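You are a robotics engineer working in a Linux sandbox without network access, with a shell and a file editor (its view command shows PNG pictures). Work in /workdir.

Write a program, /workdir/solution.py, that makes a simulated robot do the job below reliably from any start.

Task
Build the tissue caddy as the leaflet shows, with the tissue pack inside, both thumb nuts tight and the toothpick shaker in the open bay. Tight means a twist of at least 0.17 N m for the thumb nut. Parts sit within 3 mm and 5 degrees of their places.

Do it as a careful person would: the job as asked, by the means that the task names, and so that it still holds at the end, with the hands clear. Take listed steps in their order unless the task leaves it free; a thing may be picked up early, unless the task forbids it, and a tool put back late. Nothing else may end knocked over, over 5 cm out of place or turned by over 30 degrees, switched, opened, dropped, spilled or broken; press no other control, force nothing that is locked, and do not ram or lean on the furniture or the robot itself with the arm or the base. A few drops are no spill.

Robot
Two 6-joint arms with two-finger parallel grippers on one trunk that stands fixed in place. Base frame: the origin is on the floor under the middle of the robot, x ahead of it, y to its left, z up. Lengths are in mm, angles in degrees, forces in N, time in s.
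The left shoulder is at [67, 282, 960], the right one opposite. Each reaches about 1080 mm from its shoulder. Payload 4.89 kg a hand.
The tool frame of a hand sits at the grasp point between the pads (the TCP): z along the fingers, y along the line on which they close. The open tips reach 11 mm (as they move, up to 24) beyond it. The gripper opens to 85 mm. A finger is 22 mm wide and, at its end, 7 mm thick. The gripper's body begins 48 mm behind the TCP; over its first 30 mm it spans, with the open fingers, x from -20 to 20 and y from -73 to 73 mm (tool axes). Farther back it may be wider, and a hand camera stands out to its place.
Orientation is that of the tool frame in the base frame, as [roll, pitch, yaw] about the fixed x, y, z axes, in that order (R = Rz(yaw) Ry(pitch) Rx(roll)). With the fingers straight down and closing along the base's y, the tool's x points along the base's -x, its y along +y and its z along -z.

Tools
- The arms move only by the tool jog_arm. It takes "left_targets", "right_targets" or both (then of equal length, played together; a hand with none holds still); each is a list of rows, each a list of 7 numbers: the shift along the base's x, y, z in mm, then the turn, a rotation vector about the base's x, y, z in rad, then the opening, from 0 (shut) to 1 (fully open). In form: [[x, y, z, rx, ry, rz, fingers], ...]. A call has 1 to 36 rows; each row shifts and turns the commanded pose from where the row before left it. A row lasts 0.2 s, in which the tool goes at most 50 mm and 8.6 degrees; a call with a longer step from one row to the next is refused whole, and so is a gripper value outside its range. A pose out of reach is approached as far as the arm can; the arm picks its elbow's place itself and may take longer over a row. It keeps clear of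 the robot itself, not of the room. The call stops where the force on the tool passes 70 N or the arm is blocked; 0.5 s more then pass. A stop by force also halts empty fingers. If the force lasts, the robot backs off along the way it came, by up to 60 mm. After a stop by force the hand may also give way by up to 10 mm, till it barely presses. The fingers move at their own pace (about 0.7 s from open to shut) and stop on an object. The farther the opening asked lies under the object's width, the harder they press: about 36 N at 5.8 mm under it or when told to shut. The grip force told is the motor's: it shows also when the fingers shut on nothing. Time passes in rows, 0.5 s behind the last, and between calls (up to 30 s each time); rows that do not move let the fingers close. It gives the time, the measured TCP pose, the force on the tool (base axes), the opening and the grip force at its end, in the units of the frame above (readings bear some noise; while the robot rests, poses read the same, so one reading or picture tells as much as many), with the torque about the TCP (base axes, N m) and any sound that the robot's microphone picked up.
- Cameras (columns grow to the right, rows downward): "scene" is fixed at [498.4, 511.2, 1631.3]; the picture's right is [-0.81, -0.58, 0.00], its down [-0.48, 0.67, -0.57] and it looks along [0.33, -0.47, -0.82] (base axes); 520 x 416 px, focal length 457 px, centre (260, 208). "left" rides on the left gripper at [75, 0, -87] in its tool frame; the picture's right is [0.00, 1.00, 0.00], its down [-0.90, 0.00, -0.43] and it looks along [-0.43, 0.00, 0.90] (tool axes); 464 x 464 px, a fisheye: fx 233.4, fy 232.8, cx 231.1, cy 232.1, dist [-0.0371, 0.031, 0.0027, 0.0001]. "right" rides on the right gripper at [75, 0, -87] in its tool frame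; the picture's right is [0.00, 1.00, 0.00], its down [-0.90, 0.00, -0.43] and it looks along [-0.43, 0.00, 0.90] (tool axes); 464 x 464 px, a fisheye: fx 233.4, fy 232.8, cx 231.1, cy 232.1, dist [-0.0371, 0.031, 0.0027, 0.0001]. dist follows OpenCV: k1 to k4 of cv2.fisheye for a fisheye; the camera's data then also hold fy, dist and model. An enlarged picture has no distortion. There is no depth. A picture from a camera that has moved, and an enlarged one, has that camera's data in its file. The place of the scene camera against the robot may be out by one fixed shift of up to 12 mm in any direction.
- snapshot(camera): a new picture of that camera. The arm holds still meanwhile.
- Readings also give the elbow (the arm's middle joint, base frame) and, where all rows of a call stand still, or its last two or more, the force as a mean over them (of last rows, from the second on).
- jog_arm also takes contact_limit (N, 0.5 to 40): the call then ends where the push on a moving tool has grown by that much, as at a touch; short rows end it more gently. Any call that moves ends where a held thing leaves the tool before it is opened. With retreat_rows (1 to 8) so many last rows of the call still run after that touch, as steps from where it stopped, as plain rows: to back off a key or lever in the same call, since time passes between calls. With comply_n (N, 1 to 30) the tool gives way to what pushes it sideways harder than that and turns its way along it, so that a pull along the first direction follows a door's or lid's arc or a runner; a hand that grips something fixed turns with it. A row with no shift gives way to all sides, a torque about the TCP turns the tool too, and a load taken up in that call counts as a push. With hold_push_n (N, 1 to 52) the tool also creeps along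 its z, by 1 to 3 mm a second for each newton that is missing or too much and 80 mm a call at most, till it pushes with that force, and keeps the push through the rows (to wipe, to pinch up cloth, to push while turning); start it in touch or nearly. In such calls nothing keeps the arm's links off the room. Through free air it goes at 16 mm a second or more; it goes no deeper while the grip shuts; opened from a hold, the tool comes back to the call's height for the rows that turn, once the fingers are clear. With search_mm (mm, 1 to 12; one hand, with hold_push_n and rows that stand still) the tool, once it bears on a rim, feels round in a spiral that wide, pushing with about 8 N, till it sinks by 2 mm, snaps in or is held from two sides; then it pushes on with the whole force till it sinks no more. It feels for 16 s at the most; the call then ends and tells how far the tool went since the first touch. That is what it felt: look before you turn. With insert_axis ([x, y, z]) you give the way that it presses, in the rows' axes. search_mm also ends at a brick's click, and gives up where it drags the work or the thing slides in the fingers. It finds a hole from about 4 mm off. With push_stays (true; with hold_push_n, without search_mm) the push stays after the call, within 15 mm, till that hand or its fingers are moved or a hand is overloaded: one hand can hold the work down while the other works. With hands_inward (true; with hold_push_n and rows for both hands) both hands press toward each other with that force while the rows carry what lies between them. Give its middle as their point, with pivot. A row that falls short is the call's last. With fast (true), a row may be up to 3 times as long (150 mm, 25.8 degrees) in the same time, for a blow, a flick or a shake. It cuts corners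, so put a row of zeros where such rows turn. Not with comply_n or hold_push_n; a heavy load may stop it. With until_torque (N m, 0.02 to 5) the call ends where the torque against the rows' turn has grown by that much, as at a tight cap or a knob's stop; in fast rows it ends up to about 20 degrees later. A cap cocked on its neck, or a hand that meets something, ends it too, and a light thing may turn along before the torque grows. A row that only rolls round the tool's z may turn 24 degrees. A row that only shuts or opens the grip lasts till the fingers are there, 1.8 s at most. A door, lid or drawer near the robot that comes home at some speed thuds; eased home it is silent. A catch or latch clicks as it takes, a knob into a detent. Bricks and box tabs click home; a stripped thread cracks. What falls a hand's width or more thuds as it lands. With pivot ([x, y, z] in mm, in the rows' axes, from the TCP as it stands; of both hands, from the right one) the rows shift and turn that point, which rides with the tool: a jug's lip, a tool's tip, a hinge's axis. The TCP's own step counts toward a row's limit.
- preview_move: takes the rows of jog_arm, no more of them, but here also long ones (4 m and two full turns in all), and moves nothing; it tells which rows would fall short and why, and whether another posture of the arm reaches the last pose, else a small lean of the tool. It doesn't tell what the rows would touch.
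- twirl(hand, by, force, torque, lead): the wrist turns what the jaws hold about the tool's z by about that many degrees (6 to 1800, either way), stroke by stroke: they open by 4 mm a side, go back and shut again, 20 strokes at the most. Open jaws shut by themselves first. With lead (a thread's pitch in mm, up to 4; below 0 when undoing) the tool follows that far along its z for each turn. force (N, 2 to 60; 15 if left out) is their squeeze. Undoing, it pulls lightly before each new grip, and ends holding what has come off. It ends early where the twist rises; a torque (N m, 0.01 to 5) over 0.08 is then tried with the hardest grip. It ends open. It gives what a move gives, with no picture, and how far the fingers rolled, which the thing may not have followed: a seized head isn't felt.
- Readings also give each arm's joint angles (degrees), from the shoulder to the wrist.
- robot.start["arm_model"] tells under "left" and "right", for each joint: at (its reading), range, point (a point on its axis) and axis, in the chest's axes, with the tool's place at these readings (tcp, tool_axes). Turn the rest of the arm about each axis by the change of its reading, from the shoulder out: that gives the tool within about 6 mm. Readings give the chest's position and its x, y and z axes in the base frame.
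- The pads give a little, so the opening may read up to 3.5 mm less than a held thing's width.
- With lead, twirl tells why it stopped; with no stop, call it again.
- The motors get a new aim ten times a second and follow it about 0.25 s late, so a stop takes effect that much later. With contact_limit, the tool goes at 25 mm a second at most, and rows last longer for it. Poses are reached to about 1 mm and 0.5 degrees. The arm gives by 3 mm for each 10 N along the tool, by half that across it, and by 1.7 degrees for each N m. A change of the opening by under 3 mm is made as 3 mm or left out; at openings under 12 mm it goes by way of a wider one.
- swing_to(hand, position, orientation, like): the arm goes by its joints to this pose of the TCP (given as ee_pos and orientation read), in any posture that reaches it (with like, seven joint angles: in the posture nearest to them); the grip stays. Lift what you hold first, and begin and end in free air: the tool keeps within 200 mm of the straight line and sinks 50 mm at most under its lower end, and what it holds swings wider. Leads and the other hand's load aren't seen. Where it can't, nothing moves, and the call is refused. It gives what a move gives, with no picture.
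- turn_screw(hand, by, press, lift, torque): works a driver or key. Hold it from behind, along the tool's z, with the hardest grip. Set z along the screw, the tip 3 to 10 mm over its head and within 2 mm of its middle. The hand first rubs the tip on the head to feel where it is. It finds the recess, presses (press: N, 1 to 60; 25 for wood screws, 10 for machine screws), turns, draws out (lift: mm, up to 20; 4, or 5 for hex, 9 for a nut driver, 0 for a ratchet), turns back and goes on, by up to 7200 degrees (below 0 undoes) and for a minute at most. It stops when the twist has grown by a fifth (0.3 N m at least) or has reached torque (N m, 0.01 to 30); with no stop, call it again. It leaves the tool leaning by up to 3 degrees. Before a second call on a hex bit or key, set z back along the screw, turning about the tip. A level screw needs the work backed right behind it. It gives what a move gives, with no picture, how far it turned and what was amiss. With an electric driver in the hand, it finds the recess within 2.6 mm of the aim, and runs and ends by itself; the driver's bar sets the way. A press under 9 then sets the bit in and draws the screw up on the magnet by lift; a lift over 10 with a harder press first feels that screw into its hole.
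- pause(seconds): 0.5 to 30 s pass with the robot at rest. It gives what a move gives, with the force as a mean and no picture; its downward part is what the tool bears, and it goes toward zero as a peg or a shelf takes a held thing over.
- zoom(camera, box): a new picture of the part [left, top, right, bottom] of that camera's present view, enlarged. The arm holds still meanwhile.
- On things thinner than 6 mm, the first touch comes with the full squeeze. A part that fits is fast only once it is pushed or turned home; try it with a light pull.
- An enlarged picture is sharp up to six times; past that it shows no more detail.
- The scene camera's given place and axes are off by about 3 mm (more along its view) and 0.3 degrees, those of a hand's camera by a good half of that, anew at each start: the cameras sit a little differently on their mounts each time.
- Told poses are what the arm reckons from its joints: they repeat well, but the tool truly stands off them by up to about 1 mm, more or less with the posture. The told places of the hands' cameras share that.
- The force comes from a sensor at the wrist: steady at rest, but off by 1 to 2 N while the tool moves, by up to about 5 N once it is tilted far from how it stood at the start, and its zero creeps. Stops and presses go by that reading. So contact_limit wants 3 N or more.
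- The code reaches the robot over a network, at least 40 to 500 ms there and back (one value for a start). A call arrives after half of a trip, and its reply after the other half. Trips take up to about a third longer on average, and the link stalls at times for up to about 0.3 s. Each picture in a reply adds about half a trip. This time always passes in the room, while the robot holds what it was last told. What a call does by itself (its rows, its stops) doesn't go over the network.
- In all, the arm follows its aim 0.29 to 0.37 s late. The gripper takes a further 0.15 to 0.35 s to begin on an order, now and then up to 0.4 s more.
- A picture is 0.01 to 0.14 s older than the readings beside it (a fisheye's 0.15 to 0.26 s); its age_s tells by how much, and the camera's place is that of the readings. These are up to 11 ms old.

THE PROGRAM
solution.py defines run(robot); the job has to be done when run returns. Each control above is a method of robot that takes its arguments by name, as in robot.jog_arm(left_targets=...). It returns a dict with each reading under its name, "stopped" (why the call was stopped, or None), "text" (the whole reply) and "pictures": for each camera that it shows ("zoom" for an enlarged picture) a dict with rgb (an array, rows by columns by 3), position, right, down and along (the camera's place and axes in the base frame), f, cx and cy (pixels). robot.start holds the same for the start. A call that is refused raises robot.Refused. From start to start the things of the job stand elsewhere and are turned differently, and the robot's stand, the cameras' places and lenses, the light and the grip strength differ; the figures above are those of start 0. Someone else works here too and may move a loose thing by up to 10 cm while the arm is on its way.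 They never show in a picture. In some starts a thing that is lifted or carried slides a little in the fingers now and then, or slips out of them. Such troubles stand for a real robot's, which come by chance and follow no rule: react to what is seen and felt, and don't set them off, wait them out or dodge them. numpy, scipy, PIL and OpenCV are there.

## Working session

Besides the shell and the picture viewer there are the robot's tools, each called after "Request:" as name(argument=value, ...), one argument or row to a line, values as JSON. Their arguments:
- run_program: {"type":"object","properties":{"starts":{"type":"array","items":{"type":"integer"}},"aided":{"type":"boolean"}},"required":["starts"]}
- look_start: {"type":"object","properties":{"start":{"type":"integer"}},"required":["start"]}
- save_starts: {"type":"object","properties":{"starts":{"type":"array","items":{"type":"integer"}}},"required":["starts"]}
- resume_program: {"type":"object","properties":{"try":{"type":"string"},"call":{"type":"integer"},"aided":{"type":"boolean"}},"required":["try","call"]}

Start 0 reads:
t: 0.0
left_ee_pos: [509.8, 309.8, 1093.2]
left_orientation: [180.0, 0.0, 179.9]
left_contact_force: [0.0, 0.0, 0.0]
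left_torque: [0.0, 0.0, 0.0]
left_gripper_width: 85.2
left_gripper_force: 0.1
left_joint angles: [-3.1, -6.2, 0.0, 103.2, 96.9, 90.0, -3.1]
left_elbow: [13.7, 411.1, 1382.0]
right_ee_pos: [520.9, -207.5, 1056.5]
right_orientation: [180.0, 0.0, 179.9]
right_contact_force: [0.0, 0.0, 0.0]
right_torque: [0.0, 0.0, 0.0]
right_gripper_width: 85.2
right_gripper_force: 0.1
right_joint angles: [9.5, 1.0, 0.0, 101.8, 102.7, 90.0, 9.5]
right_elbow: [66.0, -412.0, 1384.8]
chest position: [-0.1, 0.0, 960.1]
chest axes: [[1.0, -0.0004, 0.0], [0.0004, 1.0, 0.0], [0.0, 0.0, 1.0]]
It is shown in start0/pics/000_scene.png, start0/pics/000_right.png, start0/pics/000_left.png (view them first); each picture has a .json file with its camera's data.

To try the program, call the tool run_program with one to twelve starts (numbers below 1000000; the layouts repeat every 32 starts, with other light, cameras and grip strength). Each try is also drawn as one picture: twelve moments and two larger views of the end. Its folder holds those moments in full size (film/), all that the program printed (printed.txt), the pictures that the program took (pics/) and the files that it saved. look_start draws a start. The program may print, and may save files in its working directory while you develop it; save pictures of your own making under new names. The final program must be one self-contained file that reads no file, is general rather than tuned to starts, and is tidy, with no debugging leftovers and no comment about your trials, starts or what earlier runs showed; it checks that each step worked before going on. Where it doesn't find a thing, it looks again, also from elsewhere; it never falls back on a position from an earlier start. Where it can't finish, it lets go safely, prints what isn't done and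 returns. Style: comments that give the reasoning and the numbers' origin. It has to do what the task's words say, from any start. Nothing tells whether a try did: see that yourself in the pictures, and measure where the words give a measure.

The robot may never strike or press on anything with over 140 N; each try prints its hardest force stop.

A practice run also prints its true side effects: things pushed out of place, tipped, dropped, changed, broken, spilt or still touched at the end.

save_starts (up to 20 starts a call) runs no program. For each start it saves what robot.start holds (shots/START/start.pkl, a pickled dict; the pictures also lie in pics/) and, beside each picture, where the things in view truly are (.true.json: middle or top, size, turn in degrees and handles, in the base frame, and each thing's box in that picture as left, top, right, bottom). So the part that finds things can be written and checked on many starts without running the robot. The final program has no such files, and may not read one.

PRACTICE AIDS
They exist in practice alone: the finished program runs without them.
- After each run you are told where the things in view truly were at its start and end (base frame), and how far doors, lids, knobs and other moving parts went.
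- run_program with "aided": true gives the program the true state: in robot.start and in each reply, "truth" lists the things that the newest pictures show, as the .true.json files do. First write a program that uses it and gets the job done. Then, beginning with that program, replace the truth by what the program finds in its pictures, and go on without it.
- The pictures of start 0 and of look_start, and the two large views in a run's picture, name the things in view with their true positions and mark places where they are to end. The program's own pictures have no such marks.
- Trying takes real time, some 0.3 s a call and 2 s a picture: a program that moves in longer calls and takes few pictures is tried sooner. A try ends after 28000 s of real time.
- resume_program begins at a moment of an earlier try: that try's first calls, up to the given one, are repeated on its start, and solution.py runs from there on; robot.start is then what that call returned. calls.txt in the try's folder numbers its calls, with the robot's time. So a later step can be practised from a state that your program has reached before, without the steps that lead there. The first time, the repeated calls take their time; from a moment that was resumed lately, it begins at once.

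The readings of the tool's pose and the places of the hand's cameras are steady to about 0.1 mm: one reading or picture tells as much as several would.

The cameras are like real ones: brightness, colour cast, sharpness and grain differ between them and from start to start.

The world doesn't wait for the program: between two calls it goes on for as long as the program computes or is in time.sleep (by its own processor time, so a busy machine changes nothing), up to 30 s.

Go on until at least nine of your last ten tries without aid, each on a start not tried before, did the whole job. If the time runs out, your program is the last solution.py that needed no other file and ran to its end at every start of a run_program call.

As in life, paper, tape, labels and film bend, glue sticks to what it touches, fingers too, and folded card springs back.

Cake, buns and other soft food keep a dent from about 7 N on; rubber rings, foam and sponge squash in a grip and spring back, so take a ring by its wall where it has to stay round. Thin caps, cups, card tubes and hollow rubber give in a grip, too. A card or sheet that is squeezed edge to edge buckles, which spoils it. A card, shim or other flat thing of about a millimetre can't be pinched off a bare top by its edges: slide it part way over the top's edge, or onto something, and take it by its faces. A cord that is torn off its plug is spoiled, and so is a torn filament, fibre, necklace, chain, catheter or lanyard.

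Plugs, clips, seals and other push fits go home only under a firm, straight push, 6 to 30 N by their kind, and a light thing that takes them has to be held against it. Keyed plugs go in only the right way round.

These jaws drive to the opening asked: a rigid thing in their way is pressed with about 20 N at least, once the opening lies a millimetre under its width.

```bash
cd /workdir && ls -laR . | head -50 && cat start0/pics/*.json; nproc; free -g; python3 -V
```

```text
.:
total 16
drwxr-xr-x  4 agent agent 4096 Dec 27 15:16 .
drwxr-xr-x 22 root  root  4096 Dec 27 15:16 ..
drwxr-xr-x  2 agent agent 4096 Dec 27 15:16 pics
drwxr-xr-x  3 agent agent 4096 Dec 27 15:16 start0

./pics:
total 8
drwxr-xr-x 2 agent agent 4096 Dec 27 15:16 .
drwxr-xr-x 4 agent agent 4096 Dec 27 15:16 ..

./start0:
total 12
drwxr-xr-x 3 agent agent 4096 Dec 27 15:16 .
drwxr-xr-x 4 agent agent 4096 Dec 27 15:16 ..
drwxr-xr-x 2 agent agent 4096 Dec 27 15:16 pics

./start0/pics:
total 928
drwxr-xr-x 2 agent agent   4096 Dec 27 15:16 .
drwxr-xr-x 3 agent agent   4096 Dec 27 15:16 ..
-rw-r--r-- 1 agent agent    268 Jan  1  1970 000_left.json
-rw-r--r-- 1 agent agent 323170 Jan  1  1970 000_left.png
-rw-r--r-- 1 agent agent    269 Jan  1  1970 000_right.json
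-rw-r--r-- 1 agent agent 264496 Jan  1  1970 000_right.png
-rw-r--r-- 1 agent agent    196 Jan  1  1970 000_scene.json
-rw-r--r-- 1 agent agent 336926 Jan  1  1970 000_scene.png
{"position": [434.5, 310.0, 1180.2], "right": [0.0007, 1.0, 0.0012], "down": [0.9025, -0.0012, 0.4308], "along": [0.4308, 0.0007, -0.9025], "f": 233.4, "cx": 231.1, "cy": 232.1, "fy": 232.8, "dist": [-0.0371, 0.031, 0.0027, 0.0001], "model": "fisheye", "age_s": 0.249}{"position": [445.6, -208.4, 1144.1], "right": [0.0011, 1.0, 0.0012], "down": [0.9027, -0.0016, 0.4301], "along": [0.4301, 0.0006, -0.9027], "f": 233.4, "cx": 231.1, "cy": 232.1, "fy": 232.8, "dist": [-0.0371, 0.031, 0.0027, 0.0001], "model": "fisheye", "age_s": 0.229}{"position": [498.4, 511.2, 1631.3], "right": [-0.8119, -0.5838, 0.0], "down": [-0.4785, 0.6654, -0.573], "along": [0.3345, -0.4652, -0.8196], "f": 456.7, "cx": 260.0, "cy": 208.0, "age_s": 0.044}2
               total        used        free      shared  buff/cache   available
Mem:               3           0           3           0           0           3
Swap:              0           0           0
Python 3.13.15
```

View /workdir/start0/pics/000_scene.png

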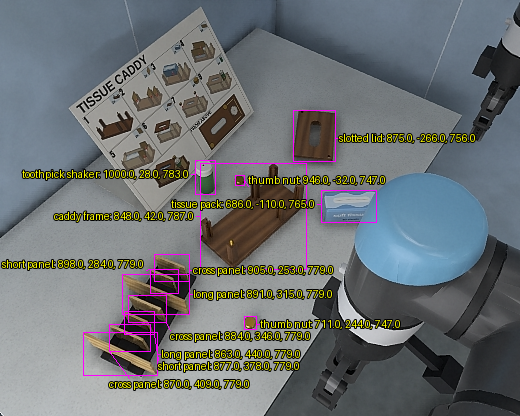

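View /workdir/start0/pics/000_right.png

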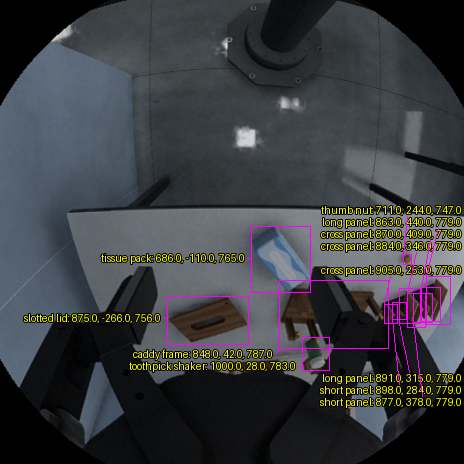

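View /workdir/start0/pics/000_left.png

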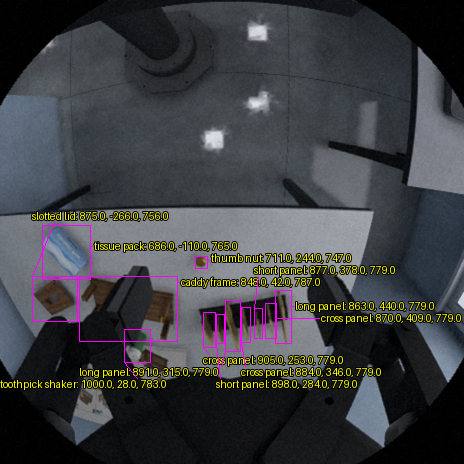

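Request:
save_starts(
  starts=[0,1,2,3,4,5,6,7,8,9,10,11,12,13,14,15],
)

```text
shots/0: start.pkl, pics/000_scene.true.json, pics/000_right.true.json, pics/000_left.true.json
shots/1: start.pkl, pics/000_scene.true.json, pics/000_right.true.json, pics/000_left.true.json
shots/2: start.pkl, pics/000_scene.true.json, pics/000_right.true.json, pics/000_left.true.json
shots/3: start.pkl, pics/000_scene.true.json, pics/000_right.true.json, pics/000_left.true.json
shots/4: start.pkl, pics/000_scene.true.json, pics/000_right.true.json, pics/000_left.true.json
shots/5: start.pkl, pics/000_scene.true.json, pics/000_right.true.json, pics/000_left.true.json
shots/6: start.pkl, pics/000_scene.true.json, pics/000_right.true.json, pics/000_left.true.json
shots/7: start.pkl, pics/000_scene.true.json, pics/000_right.true.json, pics/000_left.true.json
shots/8: start.pkl, pics/000_scene.true.json, pics/000_right.true.json, pics/000_left.true.json
shots/9: start.pkl, pics/000_scene.true.json, pics/000_right.true.json, pics/000_left.true.json
shots/10: start.pkl, pics/000_scene.true.json, pics/000_right.true.json, pics/000_left.true.json
shots/11: start.pkl, pics/000_scene.true.json, pics/000_right.true.json, pics/000_left.true.json
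shots/12: start.pkl, pics/000_scene.true.json, pics/000_right.true.json, pics/000_left.true.json
shots/13: start.pkl, pics/000_scene.true.json, pics/000_right.true.json, pics/000_left.true.json
shots/14: start.pkl, pics/000_scene.true.json, pics/000_right.true.json, pics/000_left.true.json
shots/15: start.pkl, pics/000_scene.true.json, pics/000_right.true.json, pics/000_left.true.json
```

```bash
cd /workdir && cat > solution.py <<'EOF'
import pickle
def run(robot):
    print({k:v for k,v in robot.start.items() if k!='pictures'})
    print(dir(robot))
    for b in ([60,0,270,200],[70,50,170,150],[140,10,240,110],[100,110,200,210],[160,70,260,170],[190,150,320,280],[75,245,215,385],[280,100,390,230]):
        r=robot.zoom(camera='scene',box=b)
        print(r['text'])
        print({k:(v if k!='rgb' else v.shape) for k,v in r['pictures']['zoom'].items()})
EOF
```

```text
(no output)
```

Request:
run_program(
  starts=[0],
  aided=true,
)

```text
start 0: the program ran to its end; ended at 4 s after 8 calls; force stops 0; side effects: none; picture: runs/002_start0/film.png
truly, at the start (base frame, mm): caddy frame middle [848.0, 42.0, 787.0], turned -98.0 degrees; cross panel middle [905.0, 253.0, 779.0], turned 13.0 degrees; cross panel middle [884.0, 346.0, 779.0], turned 13.0 degrees; cross panel middle [870.0, 409.0, 779.0], turned 13.0 degrees; long panel middle [863.0, 440.0, 779.0], turned 13.0 degrees; long panel middle [891.0, 315.0, 779.0], turned 13.0 degrees; short panel middle [898.0, 284.0, 779.0], turned 13.0 degrees; short panel middle [877.0, 378.0, 779.0], turned 13.0 degrees; tissue pack middle [686.0, -110.0, 765.0], turned -141.0 degrees; slotted lid middle [875.0, -266.0, 756.0], turned -62.0 degrees; toothpick shaker middle [1000.0,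 28.0, 783.0], turned 18.0 degrees; thumb nut middle [711.0, 244.0, 747.0], turned -73.0 degrees; thumb nut middle [946.0, -32.0, 747.0], turned -94.0 degrees
truly, at the end (base frame, mm): caddy frame middle [848.0, 42.0, 787.0], turned -98.0 degrees; cross panel middle [905.0, 253.0, 779.0], turned 13.0 degrees; cross panel middle [884.0, 346.0, 779.0], turned 13.0 degrees; cross panel middle [870.0, 409.0, 779.0], turned 13.0 degrees; long panel middle [863.0, 440.0, 779.0], turned 13.0 degrees; long panel middle [891.0, 315.0, 779.0], turned 13.0 degrees; short panel middle [898.0, 284.0, 779.0], turned 13.0 degrees; short panel middle [877.0, 378.0, 779.0], turned 13.0 degrees; tissue pack middle [686.0, -110.0, 765.0], turned -141.0 degrees; slotted lid middle [875.0, -266.0, 756.0], turned -62.0 degrees; toothpick shaker middle [1000.0, 28.0, 783.0], turned 18.0 degrees; thumb nut middle [711.0, 244.0, 747.0], turned -73.0 degrees; thumb nut middle [946.0, -32.0, 747.0], turned -94.0 degrees
s__', '__str__', '__subclasshook__', '__weakref__', '_answer', '_n', 'start']
2.08 times; it has an f, cx and cy of its own
{'position': array([ 498.4,  511.2, 1631.3]), 'right': array([-0.8119, -0.5838,  0.    ]), 'down': array([-0.4785,  0.6654, -0.573 ]), 'along': array([ 0.3345, -0.4652, -0.8196]), 'f': 950.0, 'cx': 457.6, 'cy': 432.6, 'age_s': 0.08, 'rgb': (416, 520, 3)}
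4.16 times; it has an f, cx and cy of its own
{'position': array([ 498.4,  511.2, 1631.3]), 'right': array([-0.8119, -0.5838,  0.    ]), 'down': array([-0.4785,  0.6654, -0.573 ]), 'along': array([ 0.3345, -0.4652, -0.8196]), 'f': 1900.0, 'cx': 842.4, 'cy': 657.3, 'age_s': 0.062, 'rgb': (416, 520, 3)}
4.16 times; it has an f, cx and cy of its own
{'position': array([ 498.4,  511.2, 1631.3]), 'right': array([-0.8119, -0.5838,  0.    ]), 'down': array([-0.4785,  0.6654, -0.573 ]), 'along': array([ 0.3345, -0.4652, -0.8196]), 'f': 1900.0, 'cx': 551.2, 'cy': 823.7, 'age_s': 0.101, 'rgb': (416, 520, 3)}
4.16 times; it has an f, cx and cy of its own
{'position': array([ 498.4,  511.2, 1631.3]), 'right': array([-0.8119, -0.5838,  0.    ]), 'down': array([-0.4785,  0.6654, -0.573 ]), 'along': array([ 0.3345, -0.4652, -0.8196]), 'f': 1900.0, 'cx': 717.6, 'cy': 407.7, 'age_s': 0.043, 'rgb': (416, 520, 3)}
4.16 times; it has an f, cx and cy of its own
{'position': array([ 498.4,  511.2, 1631.3]), 'right': array([-0.8119, -0.5838,  0.    ]), 'down': array([-0.4785,  0.6654, -0.573 ]), 'along': array([ 0.3345, -0.4652, -0.8196]), 'f': 1900.0, 'cx': 468.0, 'cy': 574.1, 'age_s': 0.102, 'rgb': (416, 520, 3)}
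3.20 times; it has an f, cx and cy of its own
{'position': array([ 498.4,  511.2, 1631.3]), 'right': array([-0.8119, -0.5838,  0.    ]), 'down': array([-0.4785,  0.6654, -0.573 ]), 'along': array([ 0.3345, -0.4652, -0.8196]), 'f': 1461.6, 'cx': 276.0, 'cy': 185.6, 'age_s': 0.084, 'rgb': (416, 520, 3)}
2.97 times; it has an f, cx and cy of its own
{'position': array([ 498.4,  511.2, 1631.3]), 'right': array([-0.8119, -0.5838,  0.    ]), 'down': array([-0.4785,  0.6654, -0.573 ]), 'along': array([ 0.3345, -0.4652, -0.8196]), 'f': 1357.2, 'cx': 601.7, 'cy': -109.9, 'age_s': 0.086, 'rgb': (416, 520, 3)}
3.20 times; it has an f, cx and cy of its own
{'position': array([ 498.4,  511.2, 1631.3]), 'right': array([-0.8119, -0.5838,  0.    ]), 'down': array([-0.4785,  0.6654, -0.573 ]), 'along': array([ 0.3345, -0.4652, -0.8196]), 'f': 1461.6, 'cx': 20.0, 'cy': 345.6, 'age_s': 0.068, 'rgb': (416, 520, 3)}
```

```bash
cd /workdir && ls -R runs; head -c 6000 runs/002_start0/printed.txt; cat runs/002_start0/calls.txt; cat shots/0/pics/000_scene.true.json
```

```text
runs:
002_start0

runs/002_start0:
calls.txt
film
film.png
pics
printed.txt
solution.py

runs/002_start0/film:
00_0s.png
01_0s.png
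02_0s.png
03_0s.png
04_0s.png
05_0s.png
06_4s.png
07_4s.png
08_4s.png
09_4s.png
10_4s.png
11_4s.png

runs/002_start0/pics:
000_left.json
000_left.png
000_right.json
000_right.png
000_scene.json
000_scene.png
001_zoom.json
001_zoom.png
002_zoom.json
002_zoom.png
003_zoom.json
003_zoom.png
004_zoom.json
004_zoom.png
005_zoom.json
005_zoom.png
006_zoom.json
006_zoom.png
007_zoom.json
007_zoom.png
008_zoom.json
008_zoom.png
{'stopped': None, 'text': 't: 0.0\nleft_ee_pos: [509.8, 309.8, 1093.2]\nleft_orientation: [180.0, 0.0, 179.9]\nleft_contact_force: [0.0, 0.0, 0.0]\nleft_torque: [0.0, 0.0, 0.0]\nleft_gripper_width: 85.2\nleft_gripper_force: 0.1\nleft_joint angles: [-3.1, -6.2, 0.0, 103.2, 96.9, 90.0, -3.1]\nleft_elbow: [13.7, 411.1, 1382.0]\nright_ee_pos: [520.9, -207.5, 1056.5]\nright_orientation: [180.0, 0.0, 179.9]\nright_contact_force: [0.0, 0.0, 0.0]\nright_torque: [0.0, 0.0, 0.0]\nright_gripper_width: 85.2\nright_gripper_force: 0.1\nright_joint angles: [9.5, 1.0, 0.0, 101.8, 102.7, 90.0, 9.5]\nright_elbow: [66.0, -412.0, 1384.8]\nchest position: [-0.1, 0.0, 960.1]\nchest axes: [[1.0, -0.0004, 0.0], [0.0004, 1.0, 0.0], [0.0, 0.0, 1.0]]', 't': 0.0, 'left_ee_pos': [509.8, 309.8, 1093.2], 'left_orientation': [180.0, 0.0, 179.9], 'left_contact_force': [0.0, 0.0, 0.0], 'left_torque': [0.0, 0.0, 0.0], 'left_gripper_width': 85.2, 'left_gripper_force': 0.1, 'left_joint angles': [-3.1, -6.2, 0.0, 103.2, 96.9, 90.0, -3.1], 'left_elbow': [13.7, 411.1, 1382.0], 'right_ee_pos': [520.9, -207.5, 1056.5], 'right_orientation': [180.0, 0.0, 179.9], 'right_contact_force': [0.0, 0.0, 0.0], 'right_torque': [0.0, 0.0, 0.0], 'right_gripper_width': 85.2, 'right_gripper_force': 0.1, 'right_joint angles': [9.5, 1.0, 0.0, 101.8, 102.7, 90.0, 9.5], 'right_elbow': [66.0, -412.0, 1384.8], 'chest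 position': [-0.1, 0.0, 960.1], 'chest axes': [[1.0, -0.0004, 0.0], [0.0004, 1.0, 0.0], [0.0, 0.0, 1.0]], 'truth': [{'name': 'caddy frame', 'centre': [848.0, 42.0, 787.0], 'size': [238.0, 108.0, 95.0], 'yaw': -98.0, 'tilt': 0, 'foot_top_z': [740.0, 835.0]}, {'name': 'cross panel', 'centre': [905.0, 253.0, 779.0], 'size': [71.0, 5.0, 62.0], 'yaw': 13.0, 'tilt': 0, 'foot_top_z': [748.0, 809.0]}, {'name': 'cross panel', 'centre': [884.0, 346.0, 779.0], 'size': [71.0, 5.0, 62.0], 'yaw': 13.0, 'tilt': 0, 'foot_top_z': [748.0, 809.0]}, {'name': 'cross panel', 'centre': [870.0, 409.0, 779.0], 'size': [71.0, 5.0, 62.0], 'yaw': 13.0, 'tilt': 0, 'foot_top_z': [748.0, 809.0]}, {'name': 'long panel', 'centre': [863.0, 440.0, 779.0], 'size': [141.0, 5.0, 62.0], 'yaw': 13.0, 'tilt': 0, 'foot_top_z': [748.0, 809.0]}, {'name': 'long panel', 'centre': [891.0, 315.0, 779.0], 'size': [141.0, 5.0, 62.0], 'yaw': 13.0, 'tilt': 0, 'foot_top_z': [748.0, 809.0]}, {'name': 'short panel', 'centre': [898.0, 284.0, 779.0], 'size': [51.0, 5.0, 62.0], 'yaw': 13.0, 'tilt': 0, 'foot_top_z': [748.0, 809.0]}, {'name': 'short panel', 'centre': [877.0, 378.0, 779.0], 'size': [51.0, 5.0, 62.0], 'yaw': 13.0, 'tilt': 0, 'foot_top_z': [748.0, 809.0]}, {'name': 'tissue pack', 'centre': [686.0, -110.0, 765.0], 'size': [122.0, 56.0, 50.0], 'yaw': -141.0, 'tilt': 0, 'foot_top_z': [740.0, 790.0]}, {'name': 'slotted lid', 'centre': [875.0, -266.0, 756.0], 'size': [166.0, 100.0, 8.0], 'yaw': -62.0, 'tilt': 0, 'foot_top_z': [752.0, 760.0]}, {'name': 'toothpick shaker', 'centre': [1000.0, 28.0, 783.0], 'size': [40.0, 40.0, 86.0], 'yaw': 18.0, 'tilt': 0, 'foot_top_z': [740.0, 826.0]}, {'name': 'thumb nut', 'centre': [711.0, 244.0, 747.0], 'size': [23.0, 23.0, 15.0], 'yaw': -73.0, 'tilt': 0, 'foot_top_z': [740.0, 755.0]},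 {'name': 'thumb nut', 'centre': [946.0, -32.0, 747.0], 'size': [23.0, 23.0, 15.0], 'yaw': -94.0, 'tilt': 0, 'foot_top_z': [740.0, 755.0]}], 'arm_model': {'left': {'at': [-3.06, -6.24, 0.0, 103.16, 96.94, 90.0, -3.09], 'range': [[-170.0, 170.0], [-95.0, 112.0], [0.0, 0.0], [2.0, 164.0], [-66.0, 273.0], [-170.0, 170.0], [-175.0, 175.0]], 'point': [[60.0, 420.0, 0.0], [67.4, 282.2, 0.0], [67.4, 282.2, 0.0], [14.3, 410.5, 422.5], [402.8, 431.3, 375.3], [409.6, 304.5, 375.3], [509.5, 309.9, 275.3]], 'axis': [[0.0, 0.0, -1.0], [-0.0534, 0.9986, 0.0], [0.0, 0.0, 0.0], [-0.0534, 0.9986, 0.0], [0.0534, -0.9986, 0.0], [0.9986, 0.0534, 0.0003], [-0.0003, 0.0, 1.0]], 'slides': [False, False, False, False, False, False, False], 'tcp': [509.6, 309.9, 133.3], 'tool_axes': [[-1.0, 0.0005, -0.0003], [0.0005, 1.0, 0.0], [0.0003, 0.0, -1.0]]}, 'right': {'at': [9.48, 0.99, 0.0, 101.76, 102.74, 89.97, 9.54], 'range': [[-170.0, 170.0], [-95.0, 112.0], [0.0, 0.0], [2.0, 164.0], [-66.0, 273.0], [-170.0, 170.0], [-175.0, 175.0]], 'point': [[60.0, -420.0, 0.0], [37.3, -283.9, 0.0], [37.3, -283.9, 0.0], [66.1, -411.9, 424.9], [443.2, -348.9, 338.4], [422.3, -223.6, 338.4], [520.9, -207.1, 238.4]], 'axis': [[0.0, 0.0, 1.0], [-0.1647, 0.9863, 0.0], [0.0, 0.0, 0.0], [-0.1647, 0.9863, 0.0], [0.1647, -0.9863, 0.0], [-0.9863, -0.1647, 0.0002], [-0.0003, 0.0004, -1.0]], 'slides': [False, False, False, False, False, False, False], 'tcp': [520.9, -207.1, 96.4], 'tool_axes': [[-1.0, 0.001, 0.0003], [0.001, 1.0, 0.0004], [-0.0003, 0.0004, -1.0]]}}}
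['Refused', '__class__', '__delattr__', '__dict__', '__dir__', '__doc__', '__eq__', '__firstlineno__', '__format__', '__ge__', '__getattr__', '__getattribute__', '__getstate__', '__gt__', '__hash__', '__init__', '__init_subclass__', '__le__', '__lt__', '__module__', '__ne__', '__new__', '__reduce__', '__reduce_ex__', '__repr__', '__setattr__', '__sizeof__', '__static_attributes__', '__str__', '__subclasshook__', '__weakref__', '_answer', '_n', 'start']
2.08 times; it has an f, cx and cy of its own
{'position': array([ 498.4,  511.2, 1631.3]), 'right': array([-0.8119, -0.5838,  0.    ]), 'down': array([-0.4785,  0.6654, -0.573 ]), 'along': array([ 0.3345, -0.4652, -0.8196]), 'f': 950.0, 'cx': 457.6, 'cy': 432.6, 'age_s': 0.08, 'rgb': (416, 520, 3)}
4.16 times; it has an f, cx and cy of its own
{'position': array([ 498.4,  511.2, 1631.3]), 'right': array([-0.8119, -0.5838,  0.    ]), 'down': array([-0.4785,  0.6654, -0.573 ]), 'along': array([ 0.3345, -0.4652, -0.8196]), 'f': 1900.0, 'cx': 842.4, 'cy': 657.3, 'age_s': 0.062, 'rgb': (416, 520, 3)}
4.16 times; it has an f, cx and cy of its own
{'position': array([ 498.4,  511.2, 1631.3]), 'right': array([-0.8119, -0.5838,  0.    ]), 'down': array([-0.4785,  0.6654, -0.573 ]), 'along': array([ 0.3345, -0.4652, -0.8196])1 0.2 s zoom
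2 0.6 s zoom
3 1.1 s zoom
4 1.5 s zoom
5 1.9 s zoom
6 2.4 s zoom
7 2.9 s zoom
8 3.3 s zoom
{"time_s": 0.0, "things": [{"name": "caddy frame", "centre": [848.0, 42.0, 787.0], "size": [238.0, 108.0, 95.0], "yaw": -98.0, "tilt": 0, "foot_top_z": [740.0, 835.0], "box": [200, 163, 306, 269]}, {"name": "cross panel", "centre": [905.0, 253.0, 779.0], "size": [71.0, 5.0, 62.0], "yaw": 13.0, "tilt": 0, "foot_top_z": [748.0, 809.0], "box": [154, 254, 189, 281]}, {"name": "cross panel", "centre": [884.0, 346.0, 779.0], "size": [71.0, 5.0, 62.0], "yaw": 13.0, "tilt": 0, "foot_top_z": [748.0, 809.0], "box": [128, 295, 166, 322]}, {"name": "cross panel", "centre": [870.0, 409.0, 779.0], "size": [71.0, 5.0, 62.0], "yaw": 13.0, "tilt": 0, "foot_top_z": [748.0, 809.0], "box": [109, 324, 150, 351]}, {"name": "long panel", "centre": [863.0, 440.0, 779.0], "size": [141.0, 5.0, 62.0], "yaw": 13.0, "tilt": 0, "foot_top_z": [748.0, 809.0], "box": [83, 332, 157, 375]}, {"name": "long panel", "centre": [891.0, 315.0, 779.0], "size": [141.0, 5.0, 62.0], "yaw": 13.0, "tilt": 0, "foot_top_z": [748.0, 809.0], "box": [122, 274, 189, 314]}, {"name": "short panel", "centre": [898.0, 284.0, 779.0], "size": [51.0, 5.0, 62.0], "yaw": 13.0, "tilt": 0, "foot_top_z": [748.0, 809.0], "box": [150, 269, 178, 293]}, {"name": "short panel", "centre": [877.0, 378.0, 779.0], "size": [51.0, 5.0, 62.0], "yaw": 13.0, "tilt": 0, "foot_top_z": [748.0, 809.0], "box": [124, 311, 154, 334]}, {"name": "tissue pack", "centre": [686.0, -110.0, 765.0], "size": [122.0, 56.0, 50.0], "yaw": -141.0, "tilt": 0, "foot_top_z": [740.0, 790.0], "box": [321, 190, 376, 222]}, {"name": "slotted lid", "centre": [875.0, -266.0, 756.0], "size": [166.0, 100.0, 8.0], "yaw": -62.0, "tilt": 0, "foot_top_z": [752.0, 760.0], "box": [293, 110, 335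, 161]}, {"name": "toothpick shaker", "centre": [1000.0, 28.0, 783.0], "size": [40.0, 40.0, 86.0], "yaw": 18.0, "tilt": 0, "foot_top_z": [740.0, 826.0], "box": [195, 160, 215, 194]}, {"name": "thumb nut", "centre": [711.0, 244.0, 747.0], "size": [23.0, 23.0, 15.0], "yaw": -73.0, "tilt": 0, "foot_top_z": [740.0, 755.0], "box": [244, 316, 256, 329]}, {"name": "thumb nut", "centre": [946.0, -32.0, 747.0], "size": [23.0, 23.0, 15.0], "yaw": -94.0, "tilt": 0, "foot_top_z": [740.0, 755.0], "box": [235, 175, 244, 185]}]}
```

```bash
cd /workdir && mkdir -p tmp && cat > mont.py <<'EOF'
import sys
from PIL import Image
def mont(out, files, cols=2, scale=1.0):
    ims=[Image.open(f).convert('RGB') for f in files]
    w=max(i.width for i in ims); h=max(i.height for i in ims)
    w=int(w*scale);h=int(h*scale)
    rows=(len(ims)+cols-1)//cols
    M=Image.new('RGB',(w*cols,h*rows))
    for k,i in enumerate(ims):
        if scale!=1: i=i.resize((int(i.width*scale),int(i.height*scale)),Image.LANCZOS)
        M.paste(i,((k%cols)*w,(k//cols)*h))
    M.save(out)
if __name__=='__main__':
    mont(sys.argv[1],sys.argv[4:],int(sys.argv[2]),float(sys.argv[3]))
EOF
P=runs/002_start0/pics; python3 mont.py tmp/a.png 2 1.5 $P/002_zoom.png $P/003_zoom.png $P/004_zoom.png $P/005_zoom.png; python3 mont.py tmp/b.png 2 1.5 $P/001_zoom.png $P/006_zoom.png $P/007_zoom.png $P/008_zoom.png
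```

```text
(no output)
```

View /workdir/tmp/a.png

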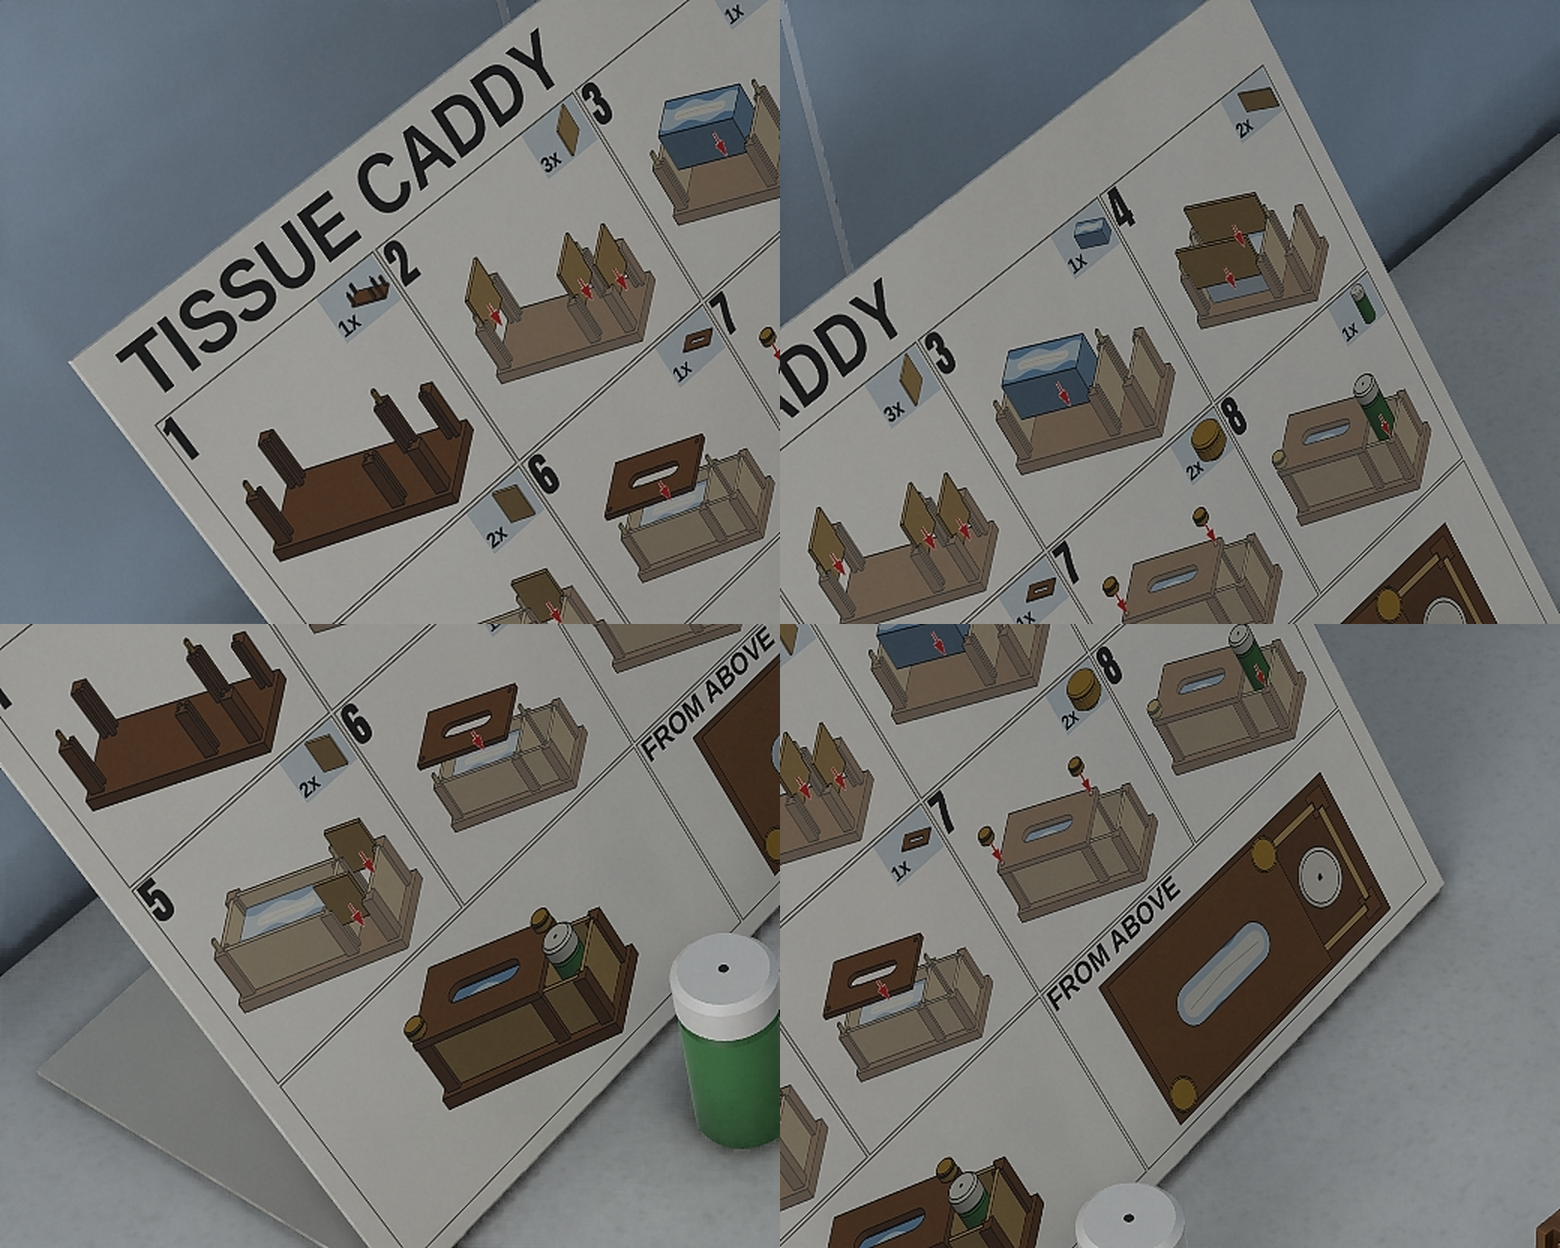

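View /workdir/tmp/b.png

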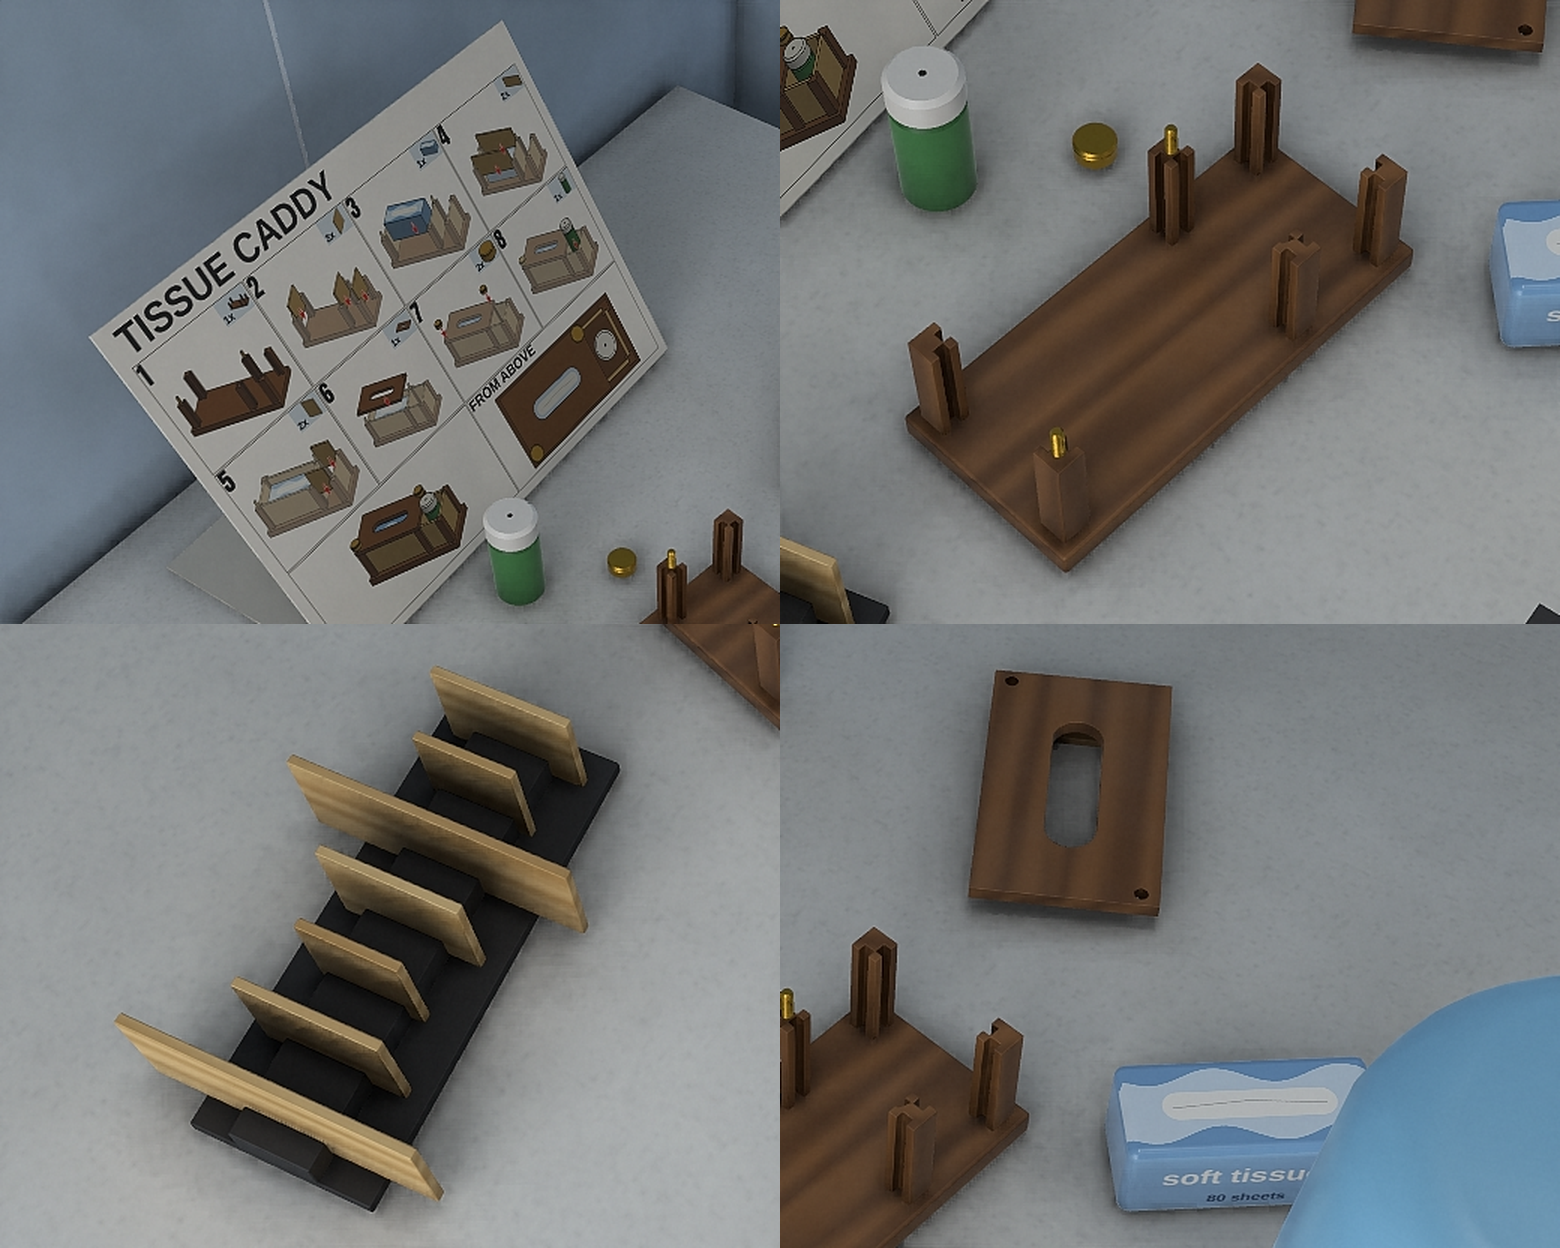

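Request:
save_starts(
  starts=[32,33,34,35],
)

```text
shots/32: start.pkl, pics/000_scene.true.json, pics/000_right.true.json, pics/000_left.true.json
shots/33: start.pkl, pics/000_scene.true.json, pics/000_right.true.json, pics/000_left.true.json
shots/34: start.pkl, pics/000_scene.true.json, pics/000_right.true.json, pics/000_left.true.json
shots/35: start.pkl, pics/000_scene.true.json, pics/000_right.true.json, pics/000_left.true.json
```

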